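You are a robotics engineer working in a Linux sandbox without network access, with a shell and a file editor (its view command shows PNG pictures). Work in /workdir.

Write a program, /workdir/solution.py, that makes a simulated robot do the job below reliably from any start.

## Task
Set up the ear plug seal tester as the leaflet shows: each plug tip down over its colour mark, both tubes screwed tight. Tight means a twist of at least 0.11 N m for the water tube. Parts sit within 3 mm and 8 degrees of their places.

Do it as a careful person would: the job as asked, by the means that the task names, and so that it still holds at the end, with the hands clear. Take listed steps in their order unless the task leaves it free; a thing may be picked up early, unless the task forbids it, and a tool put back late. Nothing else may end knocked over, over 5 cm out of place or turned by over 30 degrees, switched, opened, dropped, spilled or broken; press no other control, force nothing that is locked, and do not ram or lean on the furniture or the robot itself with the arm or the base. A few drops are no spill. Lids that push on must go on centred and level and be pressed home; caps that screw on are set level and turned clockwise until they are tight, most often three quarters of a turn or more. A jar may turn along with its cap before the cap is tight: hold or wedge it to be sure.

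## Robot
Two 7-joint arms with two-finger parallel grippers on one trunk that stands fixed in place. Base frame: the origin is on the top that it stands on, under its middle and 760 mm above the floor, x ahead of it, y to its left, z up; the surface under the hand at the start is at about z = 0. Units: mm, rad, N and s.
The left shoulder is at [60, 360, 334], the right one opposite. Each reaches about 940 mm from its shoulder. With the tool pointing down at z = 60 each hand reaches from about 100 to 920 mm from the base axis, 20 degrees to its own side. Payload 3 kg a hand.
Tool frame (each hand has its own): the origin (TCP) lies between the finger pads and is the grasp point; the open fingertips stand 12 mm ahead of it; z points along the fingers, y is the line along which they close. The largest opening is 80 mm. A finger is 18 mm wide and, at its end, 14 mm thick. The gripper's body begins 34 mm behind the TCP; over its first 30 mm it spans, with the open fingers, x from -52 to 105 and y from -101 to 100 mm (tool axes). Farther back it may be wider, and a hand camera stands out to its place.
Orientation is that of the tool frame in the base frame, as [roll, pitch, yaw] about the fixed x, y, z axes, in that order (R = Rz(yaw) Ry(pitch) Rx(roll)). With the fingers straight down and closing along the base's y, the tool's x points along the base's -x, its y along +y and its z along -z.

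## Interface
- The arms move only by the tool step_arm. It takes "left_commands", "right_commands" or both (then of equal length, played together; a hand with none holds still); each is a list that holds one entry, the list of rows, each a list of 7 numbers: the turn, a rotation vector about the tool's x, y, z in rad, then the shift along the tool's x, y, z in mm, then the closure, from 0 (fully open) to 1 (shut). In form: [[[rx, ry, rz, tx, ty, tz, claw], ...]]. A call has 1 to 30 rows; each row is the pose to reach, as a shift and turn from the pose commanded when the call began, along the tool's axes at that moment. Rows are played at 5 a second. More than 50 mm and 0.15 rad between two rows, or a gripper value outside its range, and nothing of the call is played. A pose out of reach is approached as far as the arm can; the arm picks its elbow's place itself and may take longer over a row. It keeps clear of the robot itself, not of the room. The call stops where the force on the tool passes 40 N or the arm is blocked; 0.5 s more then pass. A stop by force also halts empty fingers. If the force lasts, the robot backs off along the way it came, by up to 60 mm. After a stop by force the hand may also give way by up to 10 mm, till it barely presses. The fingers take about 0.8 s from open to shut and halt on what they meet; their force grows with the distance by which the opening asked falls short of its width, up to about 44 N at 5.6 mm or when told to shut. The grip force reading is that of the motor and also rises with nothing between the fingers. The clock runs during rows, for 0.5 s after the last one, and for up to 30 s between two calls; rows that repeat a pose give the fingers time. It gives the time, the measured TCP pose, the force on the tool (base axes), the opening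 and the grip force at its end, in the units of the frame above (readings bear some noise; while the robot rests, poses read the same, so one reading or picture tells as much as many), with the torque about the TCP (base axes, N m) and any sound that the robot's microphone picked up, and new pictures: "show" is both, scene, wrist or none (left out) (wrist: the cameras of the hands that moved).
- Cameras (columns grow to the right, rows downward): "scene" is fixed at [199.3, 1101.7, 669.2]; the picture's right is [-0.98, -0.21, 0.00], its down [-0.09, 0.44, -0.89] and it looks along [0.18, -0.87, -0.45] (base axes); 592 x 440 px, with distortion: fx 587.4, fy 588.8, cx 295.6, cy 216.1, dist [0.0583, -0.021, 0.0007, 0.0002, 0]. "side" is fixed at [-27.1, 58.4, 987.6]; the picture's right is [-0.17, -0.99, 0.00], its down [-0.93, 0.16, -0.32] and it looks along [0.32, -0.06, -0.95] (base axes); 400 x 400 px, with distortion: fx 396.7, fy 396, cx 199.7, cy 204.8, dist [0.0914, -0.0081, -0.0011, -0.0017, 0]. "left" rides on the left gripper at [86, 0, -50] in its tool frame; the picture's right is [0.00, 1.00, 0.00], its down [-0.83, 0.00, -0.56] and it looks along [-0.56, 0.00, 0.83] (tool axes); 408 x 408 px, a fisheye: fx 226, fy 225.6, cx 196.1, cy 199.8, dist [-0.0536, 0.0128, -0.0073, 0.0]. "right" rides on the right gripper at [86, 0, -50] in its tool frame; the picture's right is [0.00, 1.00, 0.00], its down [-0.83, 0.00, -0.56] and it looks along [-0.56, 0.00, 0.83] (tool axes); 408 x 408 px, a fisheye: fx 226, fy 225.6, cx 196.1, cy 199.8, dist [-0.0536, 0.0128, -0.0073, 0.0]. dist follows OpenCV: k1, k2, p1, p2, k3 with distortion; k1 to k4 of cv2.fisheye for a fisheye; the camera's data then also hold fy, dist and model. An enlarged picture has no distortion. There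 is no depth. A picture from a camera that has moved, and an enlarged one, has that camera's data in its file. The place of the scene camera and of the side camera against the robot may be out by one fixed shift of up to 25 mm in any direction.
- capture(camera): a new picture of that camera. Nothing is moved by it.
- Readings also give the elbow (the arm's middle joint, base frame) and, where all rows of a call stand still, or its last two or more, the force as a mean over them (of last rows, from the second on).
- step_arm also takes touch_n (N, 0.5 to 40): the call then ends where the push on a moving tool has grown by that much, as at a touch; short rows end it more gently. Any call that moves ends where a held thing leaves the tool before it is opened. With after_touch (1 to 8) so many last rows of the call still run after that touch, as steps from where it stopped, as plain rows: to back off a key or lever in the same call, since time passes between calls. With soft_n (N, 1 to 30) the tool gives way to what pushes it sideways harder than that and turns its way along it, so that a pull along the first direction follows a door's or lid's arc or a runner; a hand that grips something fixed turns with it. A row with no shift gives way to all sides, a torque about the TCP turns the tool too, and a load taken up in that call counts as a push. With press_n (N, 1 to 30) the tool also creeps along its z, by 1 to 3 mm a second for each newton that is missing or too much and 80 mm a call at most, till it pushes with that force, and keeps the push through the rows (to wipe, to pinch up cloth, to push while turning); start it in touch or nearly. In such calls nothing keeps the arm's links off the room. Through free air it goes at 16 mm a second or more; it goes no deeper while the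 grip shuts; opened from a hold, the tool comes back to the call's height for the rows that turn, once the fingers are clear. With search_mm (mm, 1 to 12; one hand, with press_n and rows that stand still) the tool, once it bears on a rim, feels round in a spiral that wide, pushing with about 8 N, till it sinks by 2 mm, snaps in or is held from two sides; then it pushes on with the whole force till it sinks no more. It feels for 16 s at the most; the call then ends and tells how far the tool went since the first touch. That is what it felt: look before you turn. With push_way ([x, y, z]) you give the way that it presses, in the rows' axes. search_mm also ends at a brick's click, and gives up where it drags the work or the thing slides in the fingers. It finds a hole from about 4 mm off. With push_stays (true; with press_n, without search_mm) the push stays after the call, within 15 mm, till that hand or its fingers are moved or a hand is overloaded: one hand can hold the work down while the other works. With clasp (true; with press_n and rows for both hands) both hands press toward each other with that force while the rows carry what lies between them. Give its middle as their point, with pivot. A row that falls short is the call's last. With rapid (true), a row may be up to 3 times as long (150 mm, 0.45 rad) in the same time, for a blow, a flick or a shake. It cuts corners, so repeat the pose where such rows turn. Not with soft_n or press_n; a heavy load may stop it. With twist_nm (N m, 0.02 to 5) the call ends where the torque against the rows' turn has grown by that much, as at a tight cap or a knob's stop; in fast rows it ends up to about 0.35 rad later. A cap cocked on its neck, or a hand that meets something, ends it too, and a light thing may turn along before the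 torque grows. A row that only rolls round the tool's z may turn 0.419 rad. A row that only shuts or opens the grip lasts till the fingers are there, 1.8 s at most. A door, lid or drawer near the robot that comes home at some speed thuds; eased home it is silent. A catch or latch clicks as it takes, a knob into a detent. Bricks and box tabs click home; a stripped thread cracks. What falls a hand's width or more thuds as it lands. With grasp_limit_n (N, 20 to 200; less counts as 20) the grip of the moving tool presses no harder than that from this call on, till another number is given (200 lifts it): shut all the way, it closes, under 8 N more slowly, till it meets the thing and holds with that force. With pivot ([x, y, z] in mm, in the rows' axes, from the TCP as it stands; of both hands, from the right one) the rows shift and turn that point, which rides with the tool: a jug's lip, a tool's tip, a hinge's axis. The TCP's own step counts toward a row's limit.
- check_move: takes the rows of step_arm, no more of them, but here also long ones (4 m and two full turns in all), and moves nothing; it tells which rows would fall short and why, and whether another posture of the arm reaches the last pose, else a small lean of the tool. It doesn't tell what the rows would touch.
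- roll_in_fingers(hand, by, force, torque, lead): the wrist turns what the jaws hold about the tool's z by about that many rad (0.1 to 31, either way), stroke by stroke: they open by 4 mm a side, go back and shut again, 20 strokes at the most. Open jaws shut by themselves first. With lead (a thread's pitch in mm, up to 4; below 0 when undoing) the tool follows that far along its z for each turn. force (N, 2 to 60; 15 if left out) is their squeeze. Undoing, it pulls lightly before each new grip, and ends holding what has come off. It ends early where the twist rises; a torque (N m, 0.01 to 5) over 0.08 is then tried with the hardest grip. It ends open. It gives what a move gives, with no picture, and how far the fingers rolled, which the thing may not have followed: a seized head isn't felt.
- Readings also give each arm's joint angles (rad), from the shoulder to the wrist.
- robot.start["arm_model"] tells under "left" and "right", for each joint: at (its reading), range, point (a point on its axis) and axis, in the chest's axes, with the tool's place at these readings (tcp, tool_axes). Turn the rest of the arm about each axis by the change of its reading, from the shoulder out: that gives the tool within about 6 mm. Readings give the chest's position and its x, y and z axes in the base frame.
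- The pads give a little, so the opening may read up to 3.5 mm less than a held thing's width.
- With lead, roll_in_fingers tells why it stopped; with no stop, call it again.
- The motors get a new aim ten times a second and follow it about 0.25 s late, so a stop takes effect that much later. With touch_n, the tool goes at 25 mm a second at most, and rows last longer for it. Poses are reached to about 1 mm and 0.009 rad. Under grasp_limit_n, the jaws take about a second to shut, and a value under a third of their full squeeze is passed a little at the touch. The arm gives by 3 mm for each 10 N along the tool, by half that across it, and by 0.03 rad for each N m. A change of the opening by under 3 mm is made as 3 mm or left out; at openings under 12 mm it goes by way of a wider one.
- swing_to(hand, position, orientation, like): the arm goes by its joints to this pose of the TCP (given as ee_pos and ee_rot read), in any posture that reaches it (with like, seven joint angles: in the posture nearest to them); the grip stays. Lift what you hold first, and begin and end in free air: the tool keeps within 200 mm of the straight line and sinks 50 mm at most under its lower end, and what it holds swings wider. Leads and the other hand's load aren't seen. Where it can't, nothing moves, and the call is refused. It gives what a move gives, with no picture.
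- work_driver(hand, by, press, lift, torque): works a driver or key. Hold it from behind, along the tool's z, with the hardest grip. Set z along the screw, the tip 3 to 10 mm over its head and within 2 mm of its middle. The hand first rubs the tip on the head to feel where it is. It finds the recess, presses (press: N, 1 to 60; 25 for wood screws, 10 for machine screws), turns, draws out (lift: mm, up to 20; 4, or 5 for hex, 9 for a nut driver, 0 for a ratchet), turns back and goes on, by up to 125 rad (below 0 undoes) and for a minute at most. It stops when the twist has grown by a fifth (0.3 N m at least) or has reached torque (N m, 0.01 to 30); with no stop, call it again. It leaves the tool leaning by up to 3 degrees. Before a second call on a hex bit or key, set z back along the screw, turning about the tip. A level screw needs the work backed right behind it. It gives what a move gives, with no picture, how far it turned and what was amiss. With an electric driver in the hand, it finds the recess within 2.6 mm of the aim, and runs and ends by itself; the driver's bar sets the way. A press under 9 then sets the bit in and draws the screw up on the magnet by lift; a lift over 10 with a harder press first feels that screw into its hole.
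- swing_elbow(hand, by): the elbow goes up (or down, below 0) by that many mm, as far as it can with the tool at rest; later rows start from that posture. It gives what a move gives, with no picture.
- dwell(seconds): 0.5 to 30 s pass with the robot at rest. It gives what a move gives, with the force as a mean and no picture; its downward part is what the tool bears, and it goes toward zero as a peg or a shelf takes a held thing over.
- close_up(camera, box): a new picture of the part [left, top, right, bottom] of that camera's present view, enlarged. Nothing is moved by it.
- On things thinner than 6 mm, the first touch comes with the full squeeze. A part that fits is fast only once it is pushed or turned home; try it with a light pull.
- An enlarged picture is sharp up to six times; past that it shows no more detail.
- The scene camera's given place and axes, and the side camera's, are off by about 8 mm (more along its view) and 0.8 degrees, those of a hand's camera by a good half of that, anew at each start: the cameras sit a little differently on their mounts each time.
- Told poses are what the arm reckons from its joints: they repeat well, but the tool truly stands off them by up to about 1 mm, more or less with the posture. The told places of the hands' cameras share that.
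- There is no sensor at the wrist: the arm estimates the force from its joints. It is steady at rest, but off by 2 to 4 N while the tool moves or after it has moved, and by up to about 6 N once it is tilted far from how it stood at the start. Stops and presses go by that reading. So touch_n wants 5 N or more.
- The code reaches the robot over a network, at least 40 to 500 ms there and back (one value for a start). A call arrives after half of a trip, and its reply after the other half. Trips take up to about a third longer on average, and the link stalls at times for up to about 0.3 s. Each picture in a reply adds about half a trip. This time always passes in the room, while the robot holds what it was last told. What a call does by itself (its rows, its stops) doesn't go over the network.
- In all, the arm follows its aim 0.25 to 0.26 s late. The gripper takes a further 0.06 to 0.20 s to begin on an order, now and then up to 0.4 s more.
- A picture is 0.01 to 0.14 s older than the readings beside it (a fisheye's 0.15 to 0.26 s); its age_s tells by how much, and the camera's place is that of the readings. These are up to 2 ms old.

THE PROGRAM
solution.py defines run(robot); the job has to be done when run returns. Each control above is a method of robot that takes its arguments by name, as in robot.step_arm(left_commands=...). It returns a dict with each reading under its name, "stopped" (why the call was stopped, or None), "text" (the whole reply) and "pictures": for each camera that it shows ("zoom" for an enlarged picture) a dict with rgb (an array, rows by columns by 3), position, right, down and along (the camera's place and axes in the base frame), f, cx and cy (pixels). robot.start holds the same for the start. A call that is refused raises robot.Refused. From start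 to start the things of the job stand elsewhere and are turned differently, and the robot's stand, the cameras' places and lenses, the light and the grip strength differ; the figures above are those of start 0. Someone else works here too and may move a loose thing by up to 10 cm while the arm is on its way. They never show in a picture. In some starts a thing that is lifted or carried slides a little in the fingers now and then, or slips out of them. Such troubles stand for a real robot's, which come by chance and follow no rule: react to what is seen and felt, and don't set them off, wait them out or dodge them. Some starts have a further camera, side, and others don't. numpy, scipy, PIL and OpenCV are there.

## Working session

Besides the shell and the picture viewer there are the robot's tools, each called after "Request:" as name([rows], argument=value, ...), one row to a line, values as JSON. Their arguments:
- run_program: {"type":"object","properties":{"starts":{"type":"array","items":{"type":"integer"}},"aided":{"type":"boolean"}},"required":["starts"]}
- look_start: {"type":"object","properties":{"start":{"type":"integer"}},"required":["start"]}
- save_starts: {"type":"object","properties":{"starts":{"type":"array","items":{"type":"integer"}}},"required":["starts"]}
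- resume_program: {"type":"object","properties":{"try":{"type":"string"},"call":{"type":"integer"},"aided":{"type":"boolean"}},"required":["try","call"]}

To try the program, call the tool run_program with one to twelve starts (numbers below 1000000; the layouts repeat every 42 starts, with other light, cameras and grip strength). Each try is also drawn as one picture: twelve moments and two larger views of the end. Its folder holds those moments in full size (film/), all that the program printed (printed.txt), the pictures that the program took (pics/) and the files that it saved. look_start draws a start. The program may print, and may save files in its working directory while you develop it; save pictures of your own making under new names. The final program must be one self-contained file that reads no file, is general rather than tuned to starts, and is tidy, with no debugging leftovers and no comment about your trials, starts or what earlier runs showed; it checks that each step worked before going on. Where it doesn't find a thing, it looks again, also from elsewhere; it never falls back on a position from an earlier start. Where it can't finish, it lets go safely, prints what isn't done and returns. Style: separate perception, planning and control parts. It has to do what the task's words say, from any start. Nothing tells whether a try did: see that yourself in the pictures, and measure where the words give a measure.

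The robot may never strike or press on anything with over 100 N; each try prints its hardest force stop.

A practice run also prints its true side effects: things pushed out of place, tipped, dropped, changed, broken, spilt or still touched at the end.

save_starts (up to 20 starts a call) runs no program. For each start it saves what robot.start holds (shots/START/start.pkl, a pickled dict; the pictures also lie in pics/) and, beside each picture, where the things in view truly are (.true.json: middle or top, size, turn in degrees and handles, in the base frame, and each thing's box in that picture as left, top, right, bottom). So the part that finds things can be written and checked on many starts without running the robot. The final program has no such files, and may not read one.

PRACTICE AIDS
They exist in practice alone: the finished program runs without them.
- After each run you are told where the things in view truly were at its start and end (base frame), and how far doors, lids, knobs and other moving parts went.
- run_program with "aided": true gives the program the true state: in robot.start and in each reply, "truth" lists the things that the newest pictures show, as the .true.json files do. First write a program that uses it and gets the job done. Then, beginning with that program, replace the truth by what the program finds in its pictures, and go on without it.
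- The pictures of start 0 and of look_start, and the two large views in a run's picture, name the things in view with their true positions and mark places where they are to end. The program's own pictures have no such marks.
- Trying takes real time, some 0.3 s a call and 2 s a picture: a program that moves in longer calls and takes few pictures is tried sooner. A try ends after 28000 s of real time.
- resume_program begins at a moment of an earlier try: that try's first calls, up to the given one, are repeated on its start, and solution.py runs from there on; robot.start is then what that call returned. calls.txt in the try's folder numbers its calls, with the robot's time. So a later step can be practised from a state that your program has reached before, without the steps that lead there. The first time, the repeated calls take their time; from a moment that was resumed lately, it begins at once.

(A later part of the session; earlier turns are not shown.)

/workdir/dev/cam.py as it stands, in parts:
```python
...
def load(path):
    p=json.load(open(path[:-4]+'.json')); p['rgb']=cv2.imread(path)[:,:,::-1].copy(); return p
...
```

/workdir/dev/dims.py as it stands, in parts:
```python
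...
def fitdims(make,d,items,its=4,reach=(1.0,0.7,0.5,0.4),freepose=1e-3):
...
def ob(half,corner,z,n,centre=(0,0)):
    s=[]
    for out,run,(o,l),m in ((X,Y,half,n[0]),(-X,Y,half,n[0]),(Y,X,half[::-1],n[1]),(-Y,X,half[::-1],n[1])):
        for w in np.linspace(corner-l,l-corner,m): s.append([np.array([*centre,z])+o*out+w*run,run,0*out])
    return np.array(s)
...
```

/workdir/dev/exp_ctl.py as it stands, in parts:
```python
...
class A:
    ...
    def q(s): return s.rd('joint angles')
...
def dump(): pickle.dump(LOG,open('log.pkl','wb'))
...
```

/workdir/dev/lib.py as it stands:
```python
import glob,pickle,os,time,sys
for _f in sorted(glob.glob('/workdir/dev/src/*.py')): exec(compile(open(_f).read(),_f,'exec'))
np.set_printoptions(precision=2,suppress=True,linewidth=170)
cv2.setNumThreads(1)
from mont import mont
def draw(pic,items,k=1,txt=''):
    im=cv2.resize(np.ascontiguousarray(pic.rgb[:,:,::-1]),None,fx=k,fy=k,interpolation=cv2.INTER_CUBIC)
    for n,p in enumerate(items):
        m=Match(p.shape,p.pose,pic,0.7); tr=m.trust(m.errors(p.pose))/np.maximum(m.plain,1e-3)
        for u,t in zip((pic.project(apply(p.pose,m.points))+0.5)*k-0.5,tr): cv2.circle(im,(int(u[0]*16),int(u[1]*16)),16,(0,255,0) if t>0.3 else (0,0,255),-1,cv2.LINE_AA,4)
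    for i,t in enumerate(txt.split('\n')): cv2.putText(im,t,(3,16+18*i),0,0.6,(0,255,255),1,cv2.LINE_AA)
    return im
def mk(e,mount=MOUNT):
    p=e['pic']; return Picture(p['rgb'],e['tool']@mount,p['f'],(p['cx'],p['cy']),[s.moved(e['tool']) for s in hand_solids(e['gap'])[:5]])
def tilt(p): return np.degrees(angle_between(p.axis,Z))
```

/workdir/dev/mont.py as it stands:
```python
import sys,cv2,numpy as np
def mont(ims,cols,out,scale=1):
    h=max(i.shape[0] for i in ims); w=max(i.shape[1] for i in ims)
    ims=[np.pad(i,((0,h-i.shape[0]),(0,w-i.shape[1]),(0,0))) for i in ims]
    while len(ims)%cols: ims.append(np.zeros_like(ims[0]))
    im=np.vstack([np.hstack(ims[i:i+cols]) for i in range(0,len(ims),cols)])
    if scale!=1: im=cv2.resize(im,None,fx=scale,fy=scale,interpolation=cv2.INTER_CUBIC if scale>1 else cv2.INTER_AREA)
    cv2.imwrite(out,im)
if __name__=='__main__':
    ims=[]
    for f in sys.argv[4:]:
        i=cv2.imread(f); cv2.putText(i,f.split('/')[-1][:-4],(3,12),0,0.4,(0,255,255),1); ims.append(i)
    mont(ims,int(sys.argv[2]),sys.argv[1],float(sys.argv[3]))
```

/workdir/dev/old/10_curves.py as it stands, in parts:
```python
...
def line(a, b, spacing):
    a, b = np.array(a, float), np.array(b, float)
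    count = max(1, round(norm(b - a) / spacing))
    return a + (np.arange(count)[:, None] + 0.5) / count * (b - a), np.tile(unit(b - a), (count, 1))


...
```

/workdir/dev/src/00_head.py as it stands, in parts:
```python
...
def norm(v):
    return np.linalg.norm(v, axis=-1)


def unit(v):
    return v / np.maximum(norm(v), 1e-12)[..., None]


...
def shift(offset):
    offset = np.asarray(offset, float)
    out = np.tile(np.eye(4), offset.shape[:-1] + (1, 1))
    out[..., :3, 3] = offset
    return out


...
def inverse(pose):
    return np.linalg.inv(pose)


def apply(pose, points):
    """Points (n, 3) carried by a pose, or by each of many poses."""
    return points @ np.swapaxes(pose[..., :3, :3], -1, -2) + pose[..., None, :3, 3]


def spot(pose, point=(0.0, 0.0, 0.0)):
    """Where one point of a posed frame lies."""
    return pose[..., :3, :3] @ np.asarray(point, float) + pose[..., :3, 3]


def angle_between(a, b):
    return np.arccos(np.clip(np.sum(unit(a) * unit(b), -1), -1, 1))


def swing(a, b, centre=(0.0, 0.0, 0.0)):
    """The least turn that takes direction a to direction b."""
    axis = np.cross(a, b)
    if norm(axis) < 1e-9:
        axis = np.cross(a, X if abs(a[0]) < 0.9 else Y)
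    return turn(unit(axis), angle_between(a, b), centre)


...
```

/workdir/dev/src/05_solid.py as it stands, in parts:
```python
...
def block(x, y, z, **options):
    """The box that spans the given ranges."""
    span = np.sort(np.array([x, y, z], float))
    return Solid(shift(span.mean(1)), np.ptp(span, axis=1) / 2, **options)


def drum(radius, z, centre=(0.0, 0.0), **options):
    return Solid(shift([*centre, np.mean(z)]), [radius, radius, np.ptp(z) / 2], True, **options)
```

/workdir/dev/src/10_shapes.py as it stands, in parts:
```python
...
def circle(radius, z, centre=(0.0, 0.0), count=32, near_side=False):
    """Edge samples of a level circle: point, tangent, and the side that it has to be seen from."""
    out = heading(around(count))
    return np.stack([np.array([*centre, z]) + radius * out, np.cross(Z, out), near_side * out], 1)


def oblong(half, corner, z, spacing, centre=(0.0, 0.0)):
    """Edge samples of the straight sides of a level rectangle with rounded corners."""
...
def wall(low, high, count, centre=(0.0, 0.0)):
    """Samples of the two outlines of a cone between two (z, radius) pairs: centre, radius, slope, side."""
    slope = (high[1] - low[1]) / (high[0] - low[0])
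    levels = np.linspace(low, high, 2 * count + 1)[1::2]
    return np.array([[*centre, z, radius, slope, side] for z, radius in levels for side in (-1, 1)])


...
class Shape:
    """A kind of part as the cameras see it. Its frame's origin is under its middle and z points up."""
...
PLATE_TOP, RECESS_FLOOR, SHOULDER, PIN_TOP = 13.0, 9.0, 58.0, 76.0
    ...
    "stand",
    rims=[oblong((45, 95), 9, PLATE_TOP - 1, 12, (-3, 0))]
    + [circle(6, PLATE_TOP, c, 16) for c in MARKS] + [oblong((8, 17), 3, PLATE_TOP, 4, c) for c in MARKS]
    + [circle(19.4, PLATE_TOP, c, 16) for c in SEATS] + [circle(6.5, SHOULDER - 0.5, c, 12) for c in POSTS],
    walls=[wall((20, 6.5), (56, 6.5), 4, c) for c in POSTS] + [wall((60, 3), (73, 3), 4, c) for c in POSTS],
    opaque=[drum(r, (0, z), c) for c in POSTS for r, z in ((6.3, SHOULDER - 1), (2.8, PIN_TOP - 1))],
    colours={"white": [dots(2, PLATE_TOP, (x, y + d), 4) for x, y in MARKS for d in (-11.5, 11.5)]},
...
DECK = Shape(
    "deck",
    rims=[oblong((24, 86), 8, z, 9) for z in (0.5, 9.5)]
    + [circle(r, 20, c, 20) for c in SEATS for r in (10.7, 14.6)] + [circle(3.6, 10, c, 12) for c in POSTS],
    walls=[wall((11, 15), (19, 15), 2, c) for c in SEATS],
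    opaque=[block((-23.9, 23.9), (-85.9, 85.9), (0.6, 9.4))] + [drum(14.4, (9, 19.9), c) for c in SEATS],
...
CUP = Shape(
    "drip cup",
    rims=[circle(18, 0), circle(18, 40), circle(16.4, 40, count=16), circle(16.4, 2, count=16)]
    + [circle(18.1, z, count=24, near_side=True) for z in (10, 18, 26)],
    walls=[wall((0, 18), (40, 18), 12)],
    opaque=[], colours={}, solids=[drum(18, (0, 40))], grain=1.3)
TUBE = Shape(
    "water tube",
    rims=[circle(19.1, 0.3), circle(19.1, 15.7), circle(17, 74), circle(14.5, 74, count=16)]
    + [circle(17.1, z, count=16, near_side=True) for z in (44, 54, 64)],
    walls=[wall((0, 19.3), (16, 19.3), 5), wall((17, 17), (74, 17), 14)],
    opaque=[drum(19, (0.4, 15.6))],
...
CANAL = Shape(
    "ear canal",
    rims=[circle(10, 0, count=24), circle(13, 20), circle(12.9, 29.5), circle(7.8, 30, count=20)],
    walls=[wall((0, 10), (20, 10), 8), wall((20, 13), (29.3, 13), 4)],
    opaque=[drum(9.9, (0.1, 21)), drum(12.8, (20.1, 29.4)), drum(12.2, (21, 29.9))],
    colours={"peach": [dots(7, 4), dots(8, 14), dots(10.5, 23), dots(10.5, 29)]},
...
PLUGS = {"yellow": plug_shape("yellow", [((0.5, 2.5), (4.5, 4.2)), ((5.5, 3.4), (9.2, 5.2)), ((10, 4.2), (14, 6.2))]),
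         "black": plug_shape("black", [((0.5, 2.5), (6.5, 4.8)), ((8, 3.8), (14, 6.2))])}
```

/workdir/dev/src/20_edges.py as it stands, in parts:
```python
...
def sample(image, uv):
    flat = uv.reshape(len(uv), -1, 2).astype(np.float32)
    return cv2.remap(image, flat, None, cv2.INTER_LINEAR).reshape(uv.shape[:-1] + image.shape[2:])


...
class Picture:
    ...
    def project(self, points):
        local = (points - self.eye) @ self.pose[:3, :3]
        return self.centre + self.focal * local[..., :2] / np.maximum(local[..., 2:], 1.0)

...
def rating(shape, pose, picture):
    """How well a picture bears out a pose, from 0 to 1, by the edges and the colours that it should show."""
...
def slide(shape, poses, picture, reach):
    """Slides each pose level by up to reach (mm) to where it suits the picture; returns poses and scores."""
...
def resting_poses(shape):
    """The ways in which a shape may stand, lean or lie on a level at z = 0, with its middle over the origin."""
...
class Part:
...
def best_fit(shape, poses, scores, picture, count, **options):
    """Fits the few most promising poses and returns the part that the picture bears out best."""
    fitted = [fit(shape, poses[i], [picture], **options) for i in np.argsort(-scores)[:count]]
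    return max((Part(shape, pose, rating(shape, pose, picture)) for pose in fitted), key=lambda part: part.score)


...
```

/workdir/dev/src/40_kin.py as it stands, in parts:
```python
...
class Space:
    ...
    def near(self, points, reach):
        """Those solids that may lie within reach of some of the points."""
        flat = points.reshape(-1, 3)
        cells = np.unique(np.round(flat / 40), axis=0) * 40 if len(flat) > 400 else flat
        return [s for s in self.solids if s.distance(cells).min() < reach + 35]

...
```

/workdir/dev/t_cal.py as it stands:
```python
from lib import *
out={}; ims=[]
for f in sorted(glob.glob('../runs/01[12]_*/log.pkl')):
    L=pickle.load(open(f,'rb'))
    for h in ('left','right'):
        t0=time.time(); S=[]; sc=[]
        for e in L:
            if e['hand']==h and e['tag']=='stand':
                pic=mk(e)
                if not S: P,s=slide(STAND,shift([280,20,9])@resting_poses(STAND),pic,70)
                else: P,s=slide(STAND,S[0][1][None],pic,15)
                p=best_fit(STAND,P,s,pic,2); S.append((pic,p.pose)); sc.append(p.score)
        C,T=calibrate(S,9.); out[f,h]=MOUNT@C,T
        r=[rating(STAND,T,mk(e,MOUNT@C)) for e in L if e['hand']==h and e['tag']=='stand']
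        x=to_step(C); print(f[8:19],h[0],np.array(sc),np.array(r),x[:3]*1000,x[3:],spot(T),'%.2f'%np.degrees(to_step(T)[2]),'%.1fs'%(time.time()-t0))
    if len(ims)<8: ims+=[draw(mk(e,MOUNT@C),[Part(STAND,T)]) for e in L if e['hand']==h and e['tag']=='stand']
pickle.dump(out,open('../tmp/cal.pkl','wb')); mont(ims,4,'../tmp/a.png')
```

View /workdir/tmp/a.png

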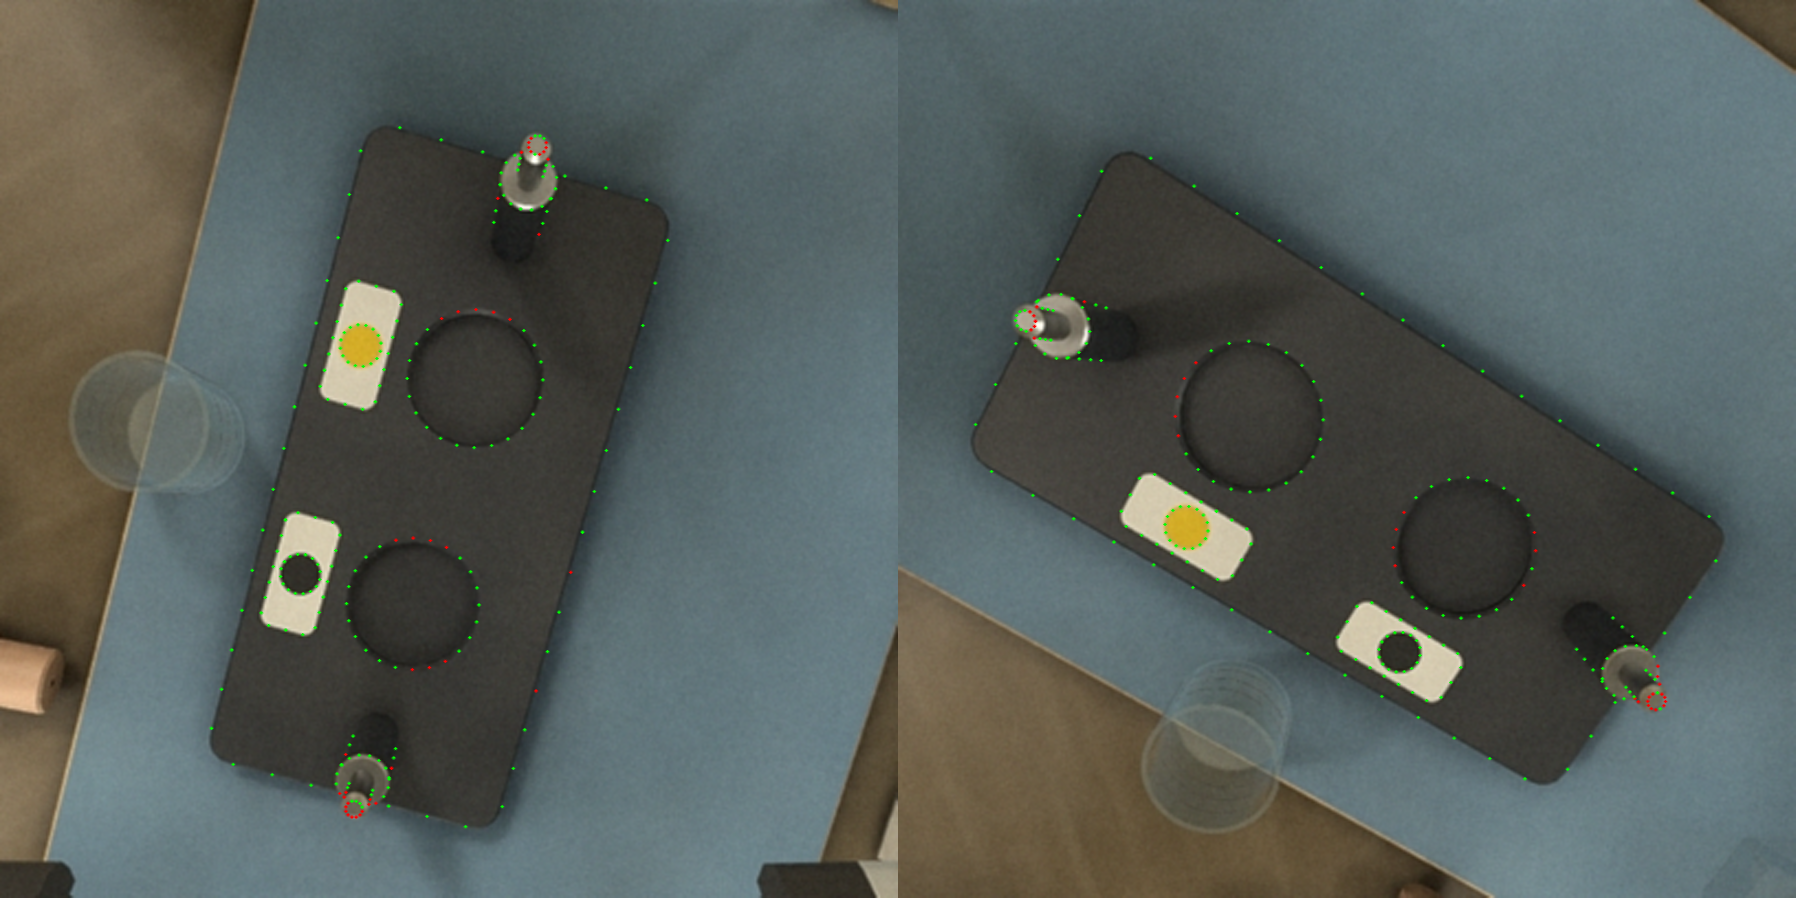

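```bash
cd /workdir/dev; python3 - <<'E'
s=open('src/10_shapes.py').read()
s=s.replace("oblong((45, 95), 9, PLATE_TOP - 1, 12, (-3, 0))","oblong((45.2, 95.1), 9, 11.5, 12, (-3, 0))").replace("circle(6, PLATE_TOP, c, 16)","circle(5.9, PLATE_TOP, c, 16)").replace("oblong((8, 17), 3","oblong((8.1, 17.1), 3").replace("circle(19.4, PLATE_TOP, c, 16)","circle(19.6, 11.4, c, 16)").replace("SHOULDER - 0.5, c","SHOULDER - 1, c").replace("(6.3, SHOULDER - 1)","(6.3, SHOULDER - 1.2)")
open('src/10_shapes.py','w').write(s)
E
python3 t_cal.py | awk '{print}' | cut -c1-150 | tail -4
cat > t_near.py <<'E'
from lib import *
CAL=pickle.load(open('../tmp/cal.pkl','rb'))
SH={'drip cup':[CUP],'model ear canal':[CANAL],'test ear plug':list(PLUGS.values()),'tester deck':[DECK],'water tube':[TUBE]}
out=[]
for f in sorted(glob.glob('../runs/012_*/log.pkl')):
    L=pickle.load(open(f,'rb'))
    for a,b in zip(L,L[1:]):
        if a['tag']=='far' and b['tag']=='near':
            t=a['part']; c=np.array(t['centre']); M=CAL[f,a['hand']][0]; A,B=mk(a,M),mk(b,M); t0=time.time()
            shs=SH[t['name']]
            if len(shs)>1: col=sample(A.rgb,A.project(c[None]))[0]; shs=[shs[int(int(col[0])-int(col[2])<30)]]
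            sh=shs[0]; P=resting_poses(sh); P=shift(c+[2,-2,0]-spot(P,sh.middle))@P
            p=best_fit(sh,*slide(sh,P,A,10),A,4); T=fit(sh,p.pose,[A,B]); q=Part(sh,T)
            out.append((sh.name,T,a,b,M)); e=q.middle-c; ra,rb=rating(sh,T,A),rating(sh,T,B)
            if '-v' in sys.argv or norm(e)>1.5 or abs(tilt(q)-t['tilt'])>2: print(f[17:19],sh.name[:10].ljust(10),t['tilt'],'%.2f'%p.score,p.middle-c,'%.1f'%tilt(p),'|',e,'%.1f %.2f %.2f %.1fs'%(tilt(q),ra,rb,time.time()-t0))
pickle.dump(out,open('../tmp/near.pkl','wb')); print(len(out))
E
python3 t_near.py
```

```text
012_start79 l [0.72 0.77 0.84 0.86] [0.71 0.73 0.73 0.83] [-5.44 -2.22 -3.62] [ 3.19  2.04 -0.67] [297.08  -0.01   9.  ] -0.05 0.3s
012_start79 r [0.71 0.74 0.76 0.81] [0.69 0.67 0.69 0.78] [ 0.05 -6.4   2.32] [ 2.49 -1.43  4.03] [296.7    0.23   9.  ] -0.11 0.4s
012_start82 l [0.67 0.71 0.77 0.79] [0.66 0.69 0.76 0.77] [-2.26 -1.29 -6.24] [-0.04  0.03 -1.35] [297.35   0.19   9.  ] 0.06 0.4s
012_start82 r [0.77 0.73 0.76 0.83] [0.77 0.71 0.74 0.81] [-2.45 -1.21 -2.51] [ 0.76  1.6  -3.85] [297.05  -0.1    9.  ] -0.03 0.4s
42 deck       15 0.46 [ 1.29  0.16 -1.3 ] 13.6 | [ 1.34  0.1  -1.39] 13.4 0.46 0.43 0.2s
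42 yellow plu 0 0.76 [ 0.01 -0.33 -0.31] 7.8 | [ 0.2  -0.49  0.08] 9.8 0.52 0.66 0.1s
44 black plug 0 0.76 [-0.1   0.37 -0.84] 7.5 | [-0.05  0.34 -1.19] 7.8 0.75 0.56 0.1s
44 ear canal  84 0.73 [-1.02 -0.29  0.87] 81.1 | [-1.02 -0.24  0.88] 81.0 0.72 0.72 0.1s
50 deck       16 0.49 [ 0.18 -0.33 -0.99] 14.2 | [ 0.3  -0.21 -2.12] 18.0 0.46 0.53 0.1s
50 water tube 0 0.53 [ 0.27 -0.27 -1.69] 0.5 | [ 0.34 -0.26 -1.46] 0.3 0.54 0.53 0.1s
50 ear canal  84 0.79 [0.73 1.1  0.19] 81.4 | [ 0.85  1.21 -0.01] 81.5 0.79 0.70 0.1s
51 deck       12 0.55 [-0.46 -0.99 -1.26] 8.6 | [-0.44 -1.01 -1.29] 8.6 0.55 0.58 0.2s
51 water tube 92 0.52 [-0.16 -0.97 -1.43] 93.9 | [-0.02 -1.07 -1.42] 93.1 0.50 0.52 0.1s
51 black plug 79 0.46 [-0.59 -0.12  0.91] 99.0 | [-0.52 -0.1  -0.04] 99.9 0.44 0.39 0.1s
51 yellow plu 0 0.65 [-0.35 -0.42  2.3 ] 2.0 | [-0.23 -0.29  1.48] 2.2 0.63 0.62 0.1s
53 drip cup   90 0.50 [-1.51 -0.78 -1.24] 91.6 | [-1.6  -0.82 -0.74] 91.6 0.48 0.47 0.1s
53 deck       0 0.53 [-0.83 -0.11 -0.03] 1.0 | [-0.78 -0.05 -0.91] 3.1 0.50 0.47 0.1s
71 deck       0 0.46 [-1.3  -0.15 -0.1 ] 4.8 | [-0.6   0.31 -1.29] 3.9 0.43 0.42 0.2s
71 water tube 0 0.62 [ 7.34  0.13 -0.32] 11.3 | [ 7.39  0.06 -1.11] 11.4 0.58 0.35 0.1s
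71 ear canal  84 0.78 [-0.08  0.02  0.35] 81.5 | [-0.16  0.18  0.08] 81.4 0.72 0.76 0.1s
75 drip cup   90 0.59 [-0.75  0.15 -0.44] 93.1 | [-0.83  0.1  -0.34] 93.1 0.57 0.52 0.1s
78 drip cup   90 0.45 [-0.9   0.34 -0.37] 92.7 | [-0.93  0.29 -0.12] 92.6 0.43 0.45 0.1s
79 deck       0 0.62 [-0.42 -0.24  0.19] 1.4 | [-0.22  0.18 -0.93] 3.4 0.54 0.50 0.2s
79 drip cup   90 0.47 [ 0.18  1.02 -0.73] 92.8 | [ 0.15  1.16 -0.63] 92.8 0.45 0.44 0.1s
79 drip cup   90 0.50 [-0.07  1.52 -0.62] 92.5 | [-0.17  1.58 -0.35] 92.5 0.49 0.46 0.1s
79 black plug 0 0.73 [-0.24  0.71  0.41] 1.2 | [-0.38  0.67  1.44] 0.4 0.72 0.67 0.1s
82 drip cup   90 0.47 [-0.86  0.09 -0.51] 93.1 | [-0.59  0.25 -0.38] 92.9 0.39 0.43 0.1s
84
```

```bash
cd /workdir/dev; cat > /tmp/t.py <<'E'
import sys; sys.path.insert(0,'/workdir/dev')
from dims import *
N=pickle.load(open('../tmp/near.pkl','rb'))
SH={s.name:s for s in [CUP,CANAL,TUBE,DECK,*PLUGS.values()]}
ims=[]
def pick(name,cond,k): return [n for n in N if n[0]==name and cond(n[2]['part']['tilt'])][:k]
for n in pick('drip cup',lambda t:t>80,2)+pick('drip cup',lambda t:t<1,1)+pick('ear canal',lambda t:t>80,2)+pick('water tube',lambda t:t>80,1)+pick('water tube',lambda t:t<1,1)+pick('black plug',lambda t:t>70,1)+pick('black plug',lambda t:t<1,1)+pick('yellow plug',lambda t:t<1,2)+pick('deck',lambda t:t==7,2)[1:]:
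    ims.append(draw(mk(n[3],n[4]),[Part(SH[n[0]],n[1])],1.2))
mont(ims,4,'../tmp/a.png')
E
python3 /tmp/t.py
```

```text
(no output)
```

View /workdir/tmp/a.png

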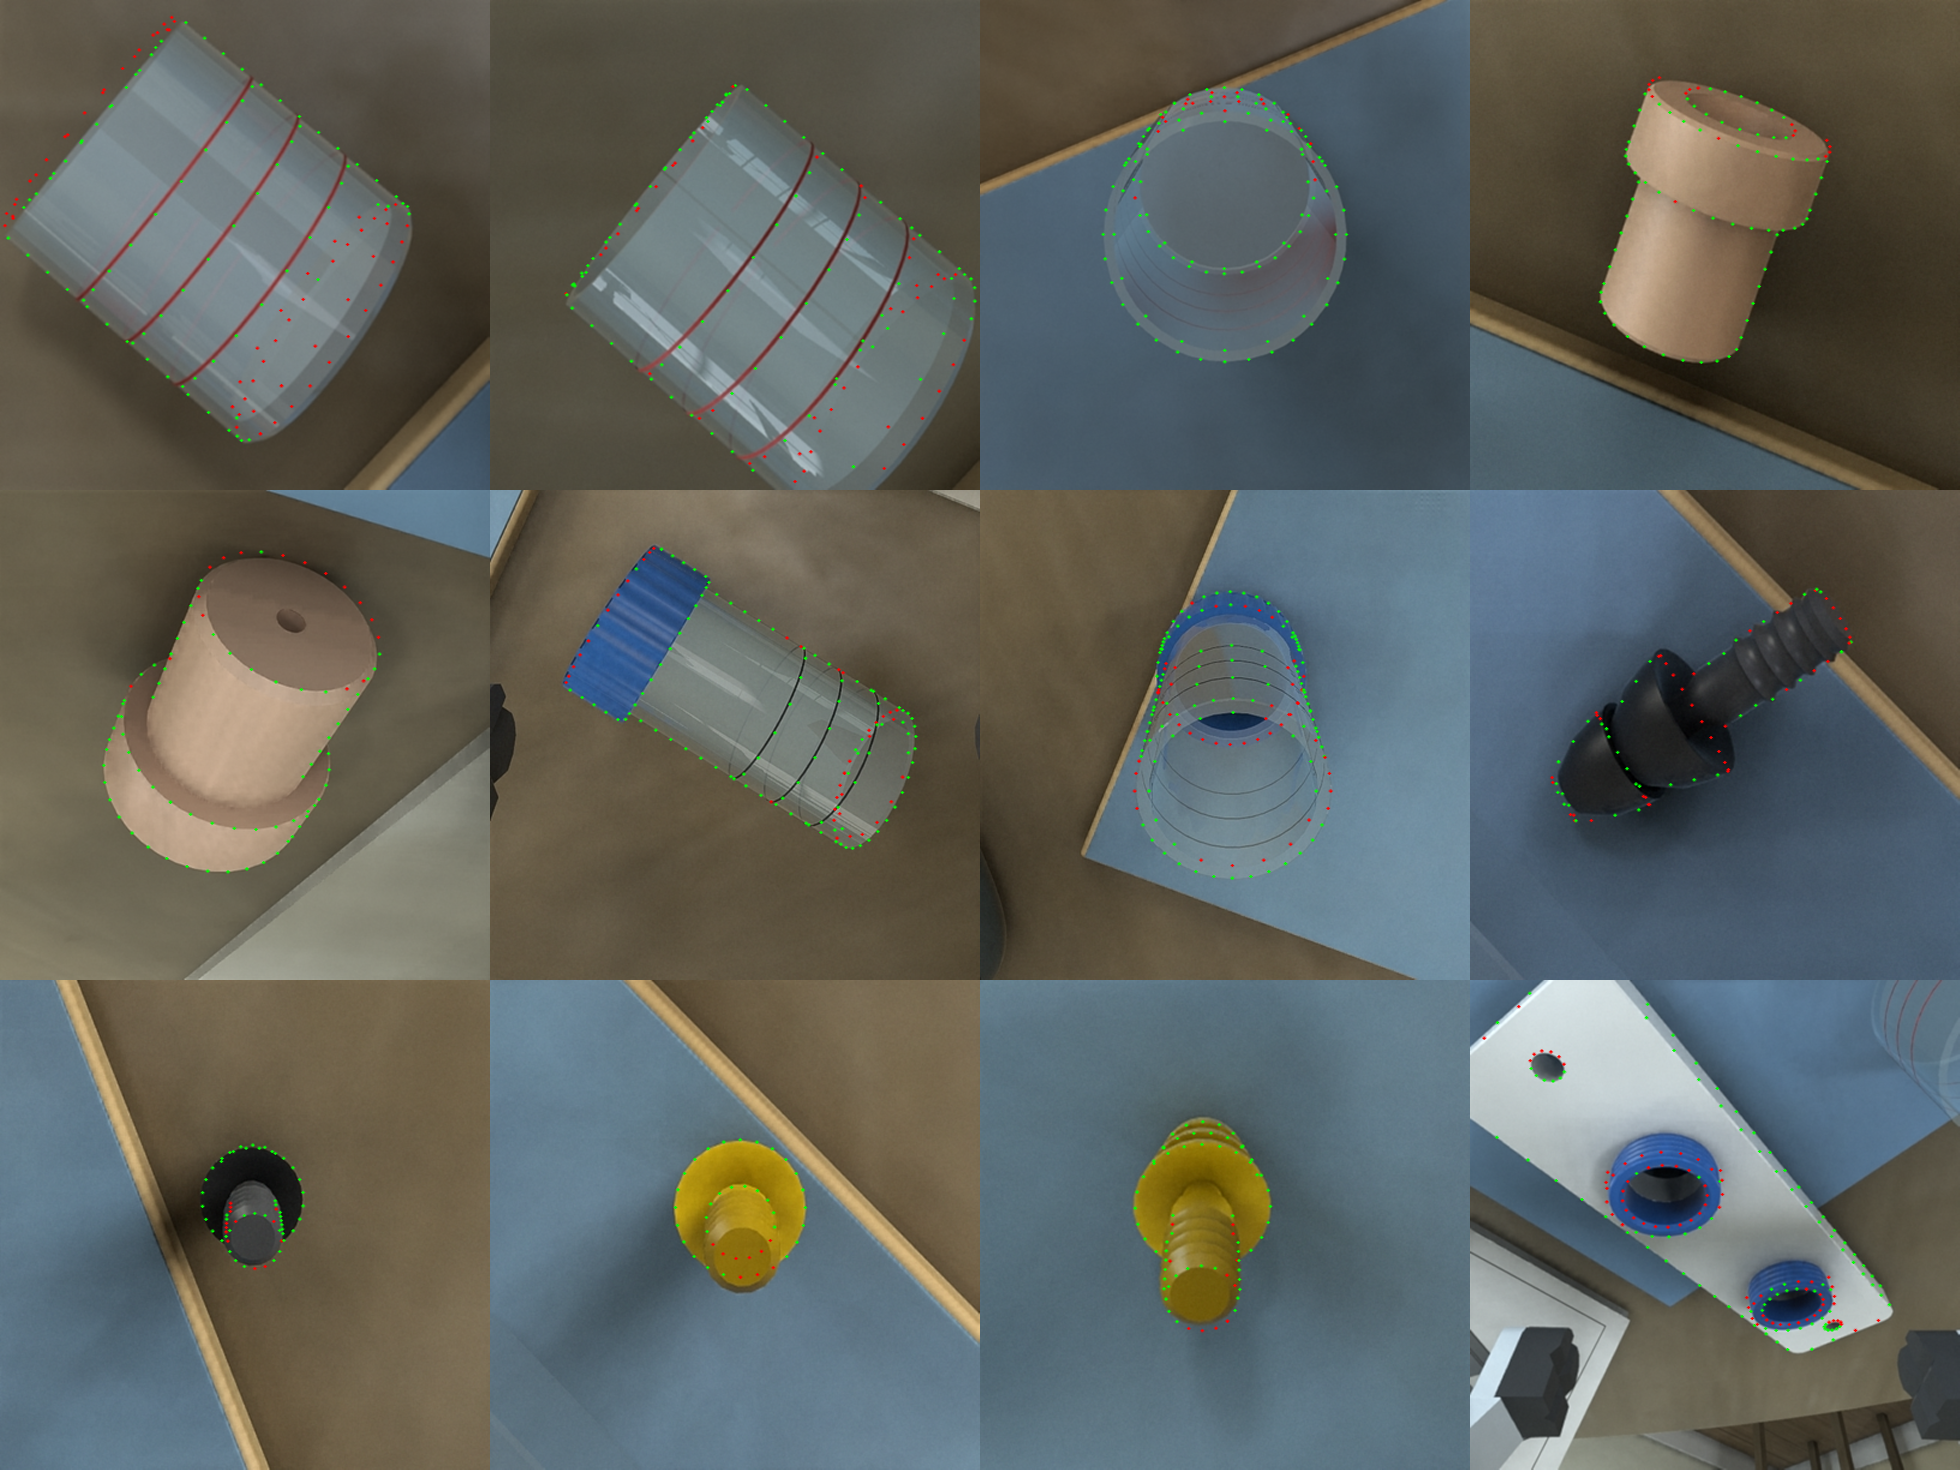

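```bash
cd /workdir/dev; cat > dims2.py <<'E'
from dims import *
N=pickle.load(open('../tmp/near.pkl','rb'))
SH={s.name:s for s in [CUP,CANAL,TUBE,DECK,*PLUGS.values()]}
def items(name):
    out=[]; sh=SH[name]
    for n,T,a,b,M in N:
        if n!=name: continue
        pics=[mk(a,M),mk(b,M)]; t=a['part']['tilt']; c=np.array(a['part']['centre'])
        ax=T[:3,2]; want=Z if t==0 else unit(ax*[1,1,0])*np.sin(np.radians(t))+Z*np.cos(np.radians(t))
        T=swing(ax,want,spot(T,sh.middle))@T; T=shift(c-spot(T,sh.middle))@T
        for p in pics: out.append([fit(sh,T,[p],doubt=np.array([.002,.002,.1,2,2,.7])),[p]])
    return out
def cup(r0,z0,r1,z1,ri,zi,rb,zb,ra,za,rc,zc,rd,zd,w0,w1):
    return Shape('c',[circle(r0,z0),circle(r1,40),circle(ri,zi),circle(rb,zb)]+[circle(r,z,count=24,near_side=True) for r,z in((ra,za),(rc,zc),(rd,zd))],[wall((0,w0),(40,w1),12)],[],{},CUP.solids,1.3)
def tube(r0,z0,r1,z1,r2,ri,ra,za,zc,zd,w0,w1):
    return Shape('c',[circle(r0,z0),circle(r1,z1),circle(r2,74),circle(ri,74)]+[circle(ra,z,count=24,near_side=True) for z in(za,zc,zd)],[wall((0,w0),(16,w0),5),wall((17,w1),(74,w1),12)],[drum(18.6,(1,15))],{},TUBE.solids,1.3)
def canal(r0,z0,r1,z1,r2,z2,ri,w0,w1,r3,r4):
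    return Shape('c',[circle(r0,z0),circle(r1,z1),circle(r2,z2),circle(ri,30),circle(r3,30),circle(r4,0)],[wall((1,w0),(20,w0),8),wall((20,w1),(29,w1),4)],[drum(9.1,(.1,5)),drum(9.8,(1,21)),drum(12.8,(20.2,29)),drum(12.1,(21,29.9))],{},CANAL.solids,1.3)
def deck(hx,hy,z0,z1,ri,ro,zo,rh,w,rb,zb):
    return Shape('d',[ob((hx,hy),8,z,(18,4)) for z in(z0,z1)]+[circle(r,z,c,20) for c in SEATS for r,z in((ri,20),(ro,zo),(rb,zb))]+[circle(rh,10,c,12) for c in POSTS],[wall((11,w),(19,w),2,c) for c in SEATS],[block((-23.7,23.7),(-85.7,85.7),(1,9))]+[drum(13.5,(9,19.5),c) for c in SEATS],{},DECK.solids,2.5)
ims=[]
for name,mkf,d in (('drip cup',cup,dict(r0=18,z0=0,r1=18,z1=40,ri=16.4,zi=40,rb=16.4,zb=2,ra=18.1,za=10,rc=18.1,zc=18,rd=18.1,zd=26,w0=18,w1=18)),
    ('water tube',tube,dict(r0=19.1,z0=.3,r1=19.1,z1=15.7,r2=17,ri=14.5,ra=17.1,za=44,zc=54,zd=64,w0=19.3,w1=17)),
    ('ear canal',canal,dict(r0=10,z0=.8,r1=13,z1=20,r2=13,z2=29.3,ri=7.8,w0=10,w1=13,r3=12.3,r4=9.3)),
    ('deck',deck,dict(hx=24,hy=86,z0=.5,z1=9.5,ri=10.4,ro=14,zo=20,rh=3.4,w=14.5,rb=14.2,zb=10.3))):
    it=items(name); print(name,len(it)); d=fitdims(mkf,d,it,reach=(.9,.6,.4,.3)); sh=mkf(**d)
    ims+=[draw(p[0],[Part(sh,T)],1.2) for T,p in (it[7],it[11])]
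mont(ims,4,'../tmp/a.png')
E
python3 dims2.py | grep -v '^0.[964]'
```

```text
drip cup 38
0.3 0.484 {'r0': 17.96, 'z0': 0.17, 'r1': 18.08, 'z1': 40.0, 'ri': 16.62, 'zi': 40.01, 'rb': 16.57, 'zb': 2.96, 'ra': 18.1, 'za': 10.62, 'rc': 18.12, 'zc': 18.7, 'rd': 18.08, 'zd': 26.58, 'w0': 17.93, 'w1': 17.93}
water tube 38
0.3 0.459 {'r0': 19.34, 'z0': 0.13, 'r1': 19.28, 'z1': 15.91, 'r2': 16.9, 'ri': 14.49, 'ra': 17.19, 'za': 43.73, 'zc': 53.74, 'zd': 63.75, 'w0': 19.35, 'w1': 16.85}
ear canal 40
0.3 0.670 {'r0': 10.22, 'z0': 0.41, 'r1': 13.22, 'z1': 20.01, 'r2': 13.23, 'z2': 29.33, 'ri': 7.92, 'w0': 10.21, 'w1': 13.25, 'r3': 12.63, 'r4': 10.05}
deck 20
0.3 0.668 {'hx': 24.17, 'hy': 86.16, 'z0': 1.14, 'z1': 9.97, 'ri': 10.17, 'ro': 14.06, 'zo': 20.05, 'rh': 3.15, 'w': 14.17, 'rb': 14.11, 'zb': 11.29}
```

View /workdir/tmp/a.png

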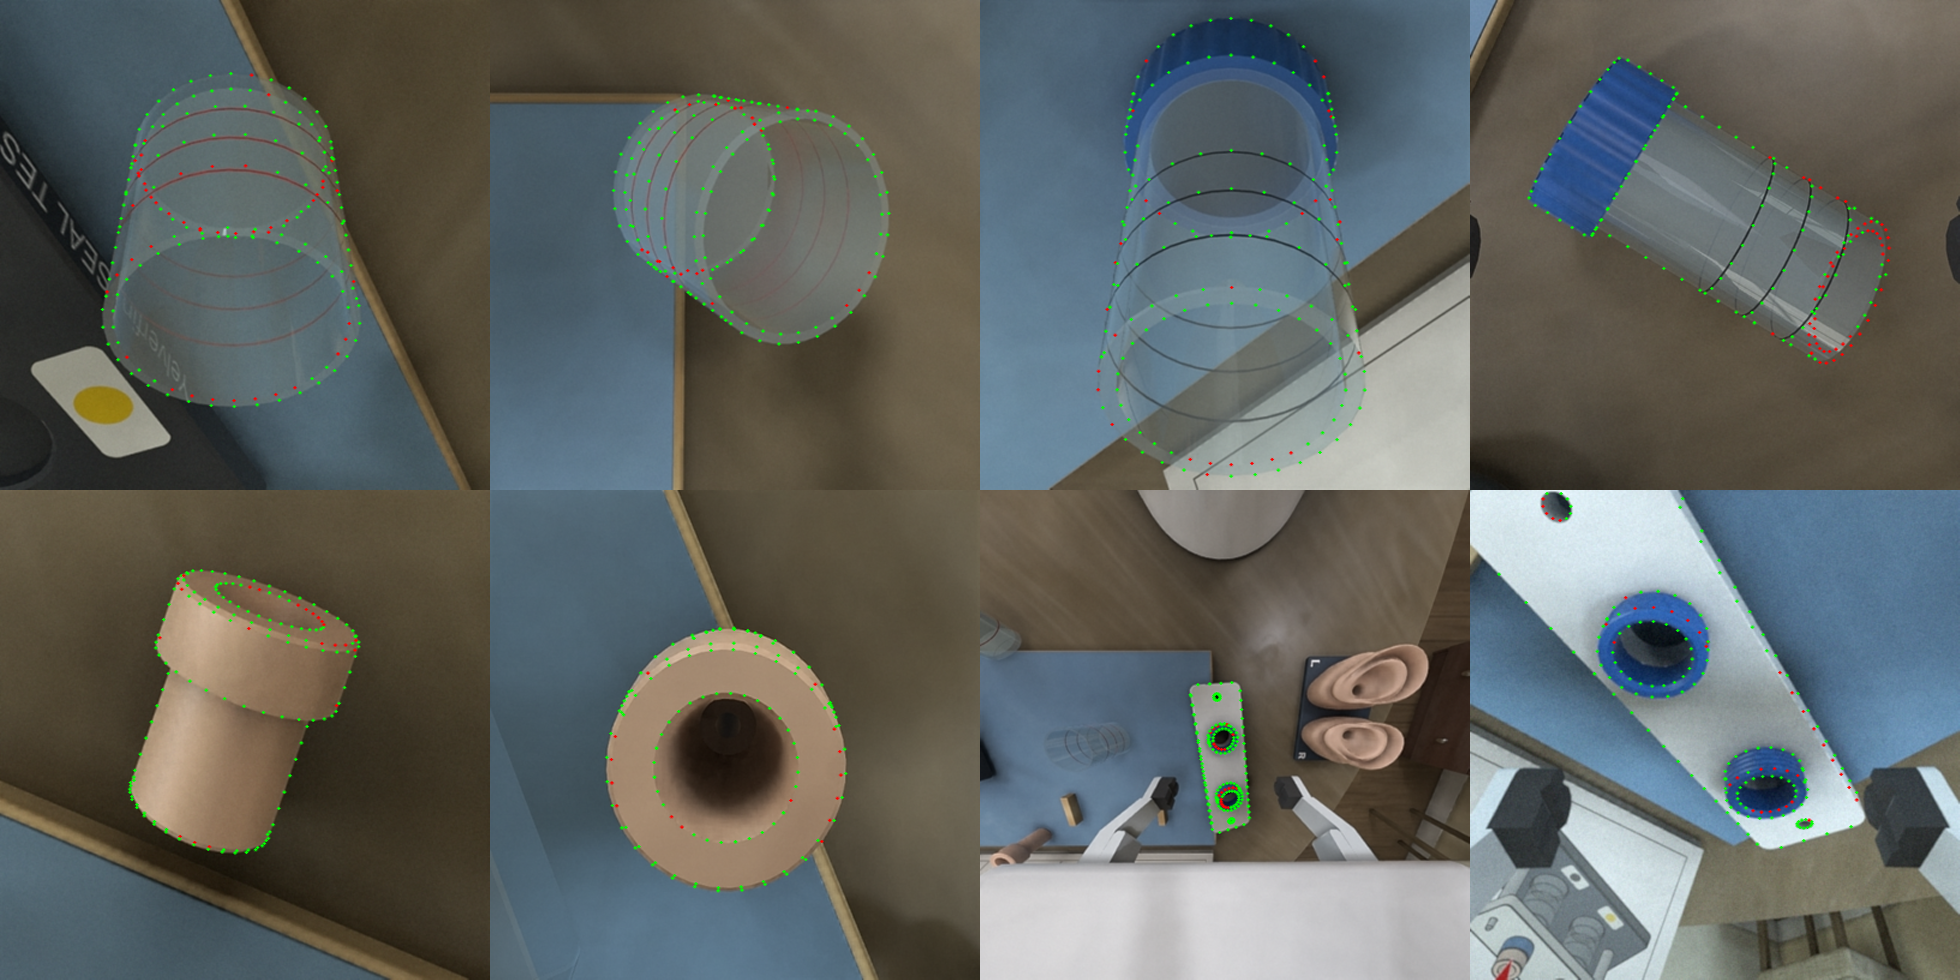

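```bash
cd /workdir/dev; cat > /tmp/t.py <<'E'
import sys; sys.path.insert(0,'/workdir/dev')
from dims import *
N=pickle.load(open('../tmp/near.pkl','rb'))
SH={s.name:s for s in PLUGS.values()}
def rect(pic,T):
    eye=spot(inverse(T),pic.eye); side=unit(np.cross(Z,eye))
    r,z=np.meshgrid(np.arange(-10,10,.05),np.arange(34,-4,-.05))
    im=sample(pic.rgb.astype(np.float32),pic.project(apply(T,r[...,None]*side+z[...,None]*Z)))
    im=np.ascontiguousarray((255*(im/im.max())**.55).astype(np.uint8)[:,:,::-1])
    for zz in range(0,31,2): cv2.line(im,(0,(34-zz)*20),(400 if zz%10==0 else 40,(34-zz)*20),(0,0,255),1); cv2.putText(im,str(zz),(42,(34-zz)*20+4),0,.4,(0,0,255))
    for rr in range(-6,7,2): 
        for zz in range(0,31,2): cv2.circle(im,(200+rr*20,(34-zz)*20),1,(0,0,255),-1)
    cv2.putText(im,'%.0f'%np.degrees(angle_between(eye-15*Z,Z)),(300,20),0,.6,(0,0,255)); return im
C=[]
for n,T,a,b,M in N:
    if n not in SH: continue
    sh=SH[n]; p=mk(b,M); t=a['part']['tilt']; c=np.array(a['part']['centre'])
    ax=T[:3,2]; want=Z if t==0 else unit(ax*[1,1,0])*np.sin(np.radians(t))+Z*np.cos(np.radians(t))
    T=swing(ax,want,spot(T,sh.middle))@T; T=shift(c-spot(T,sh.middle))@T
    T=fit(sh,T,[p],doubt=np.array([.002,.002,.1,2,2,.3])); C.append((n,angle_between(p.eye-c,want),p,T))
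ims=[]
for n,k in (('black plug',2),('yellow plug',3)):
    ims+=[rect(*c[2:]) for c in sorted([c for c in C if c[0]==n],key=lambda c:-c[1])[:k]]
mont(ims,5,'../tmp/a.png')
E
python3 /tmp/t.py
```

```text
(no output)
```

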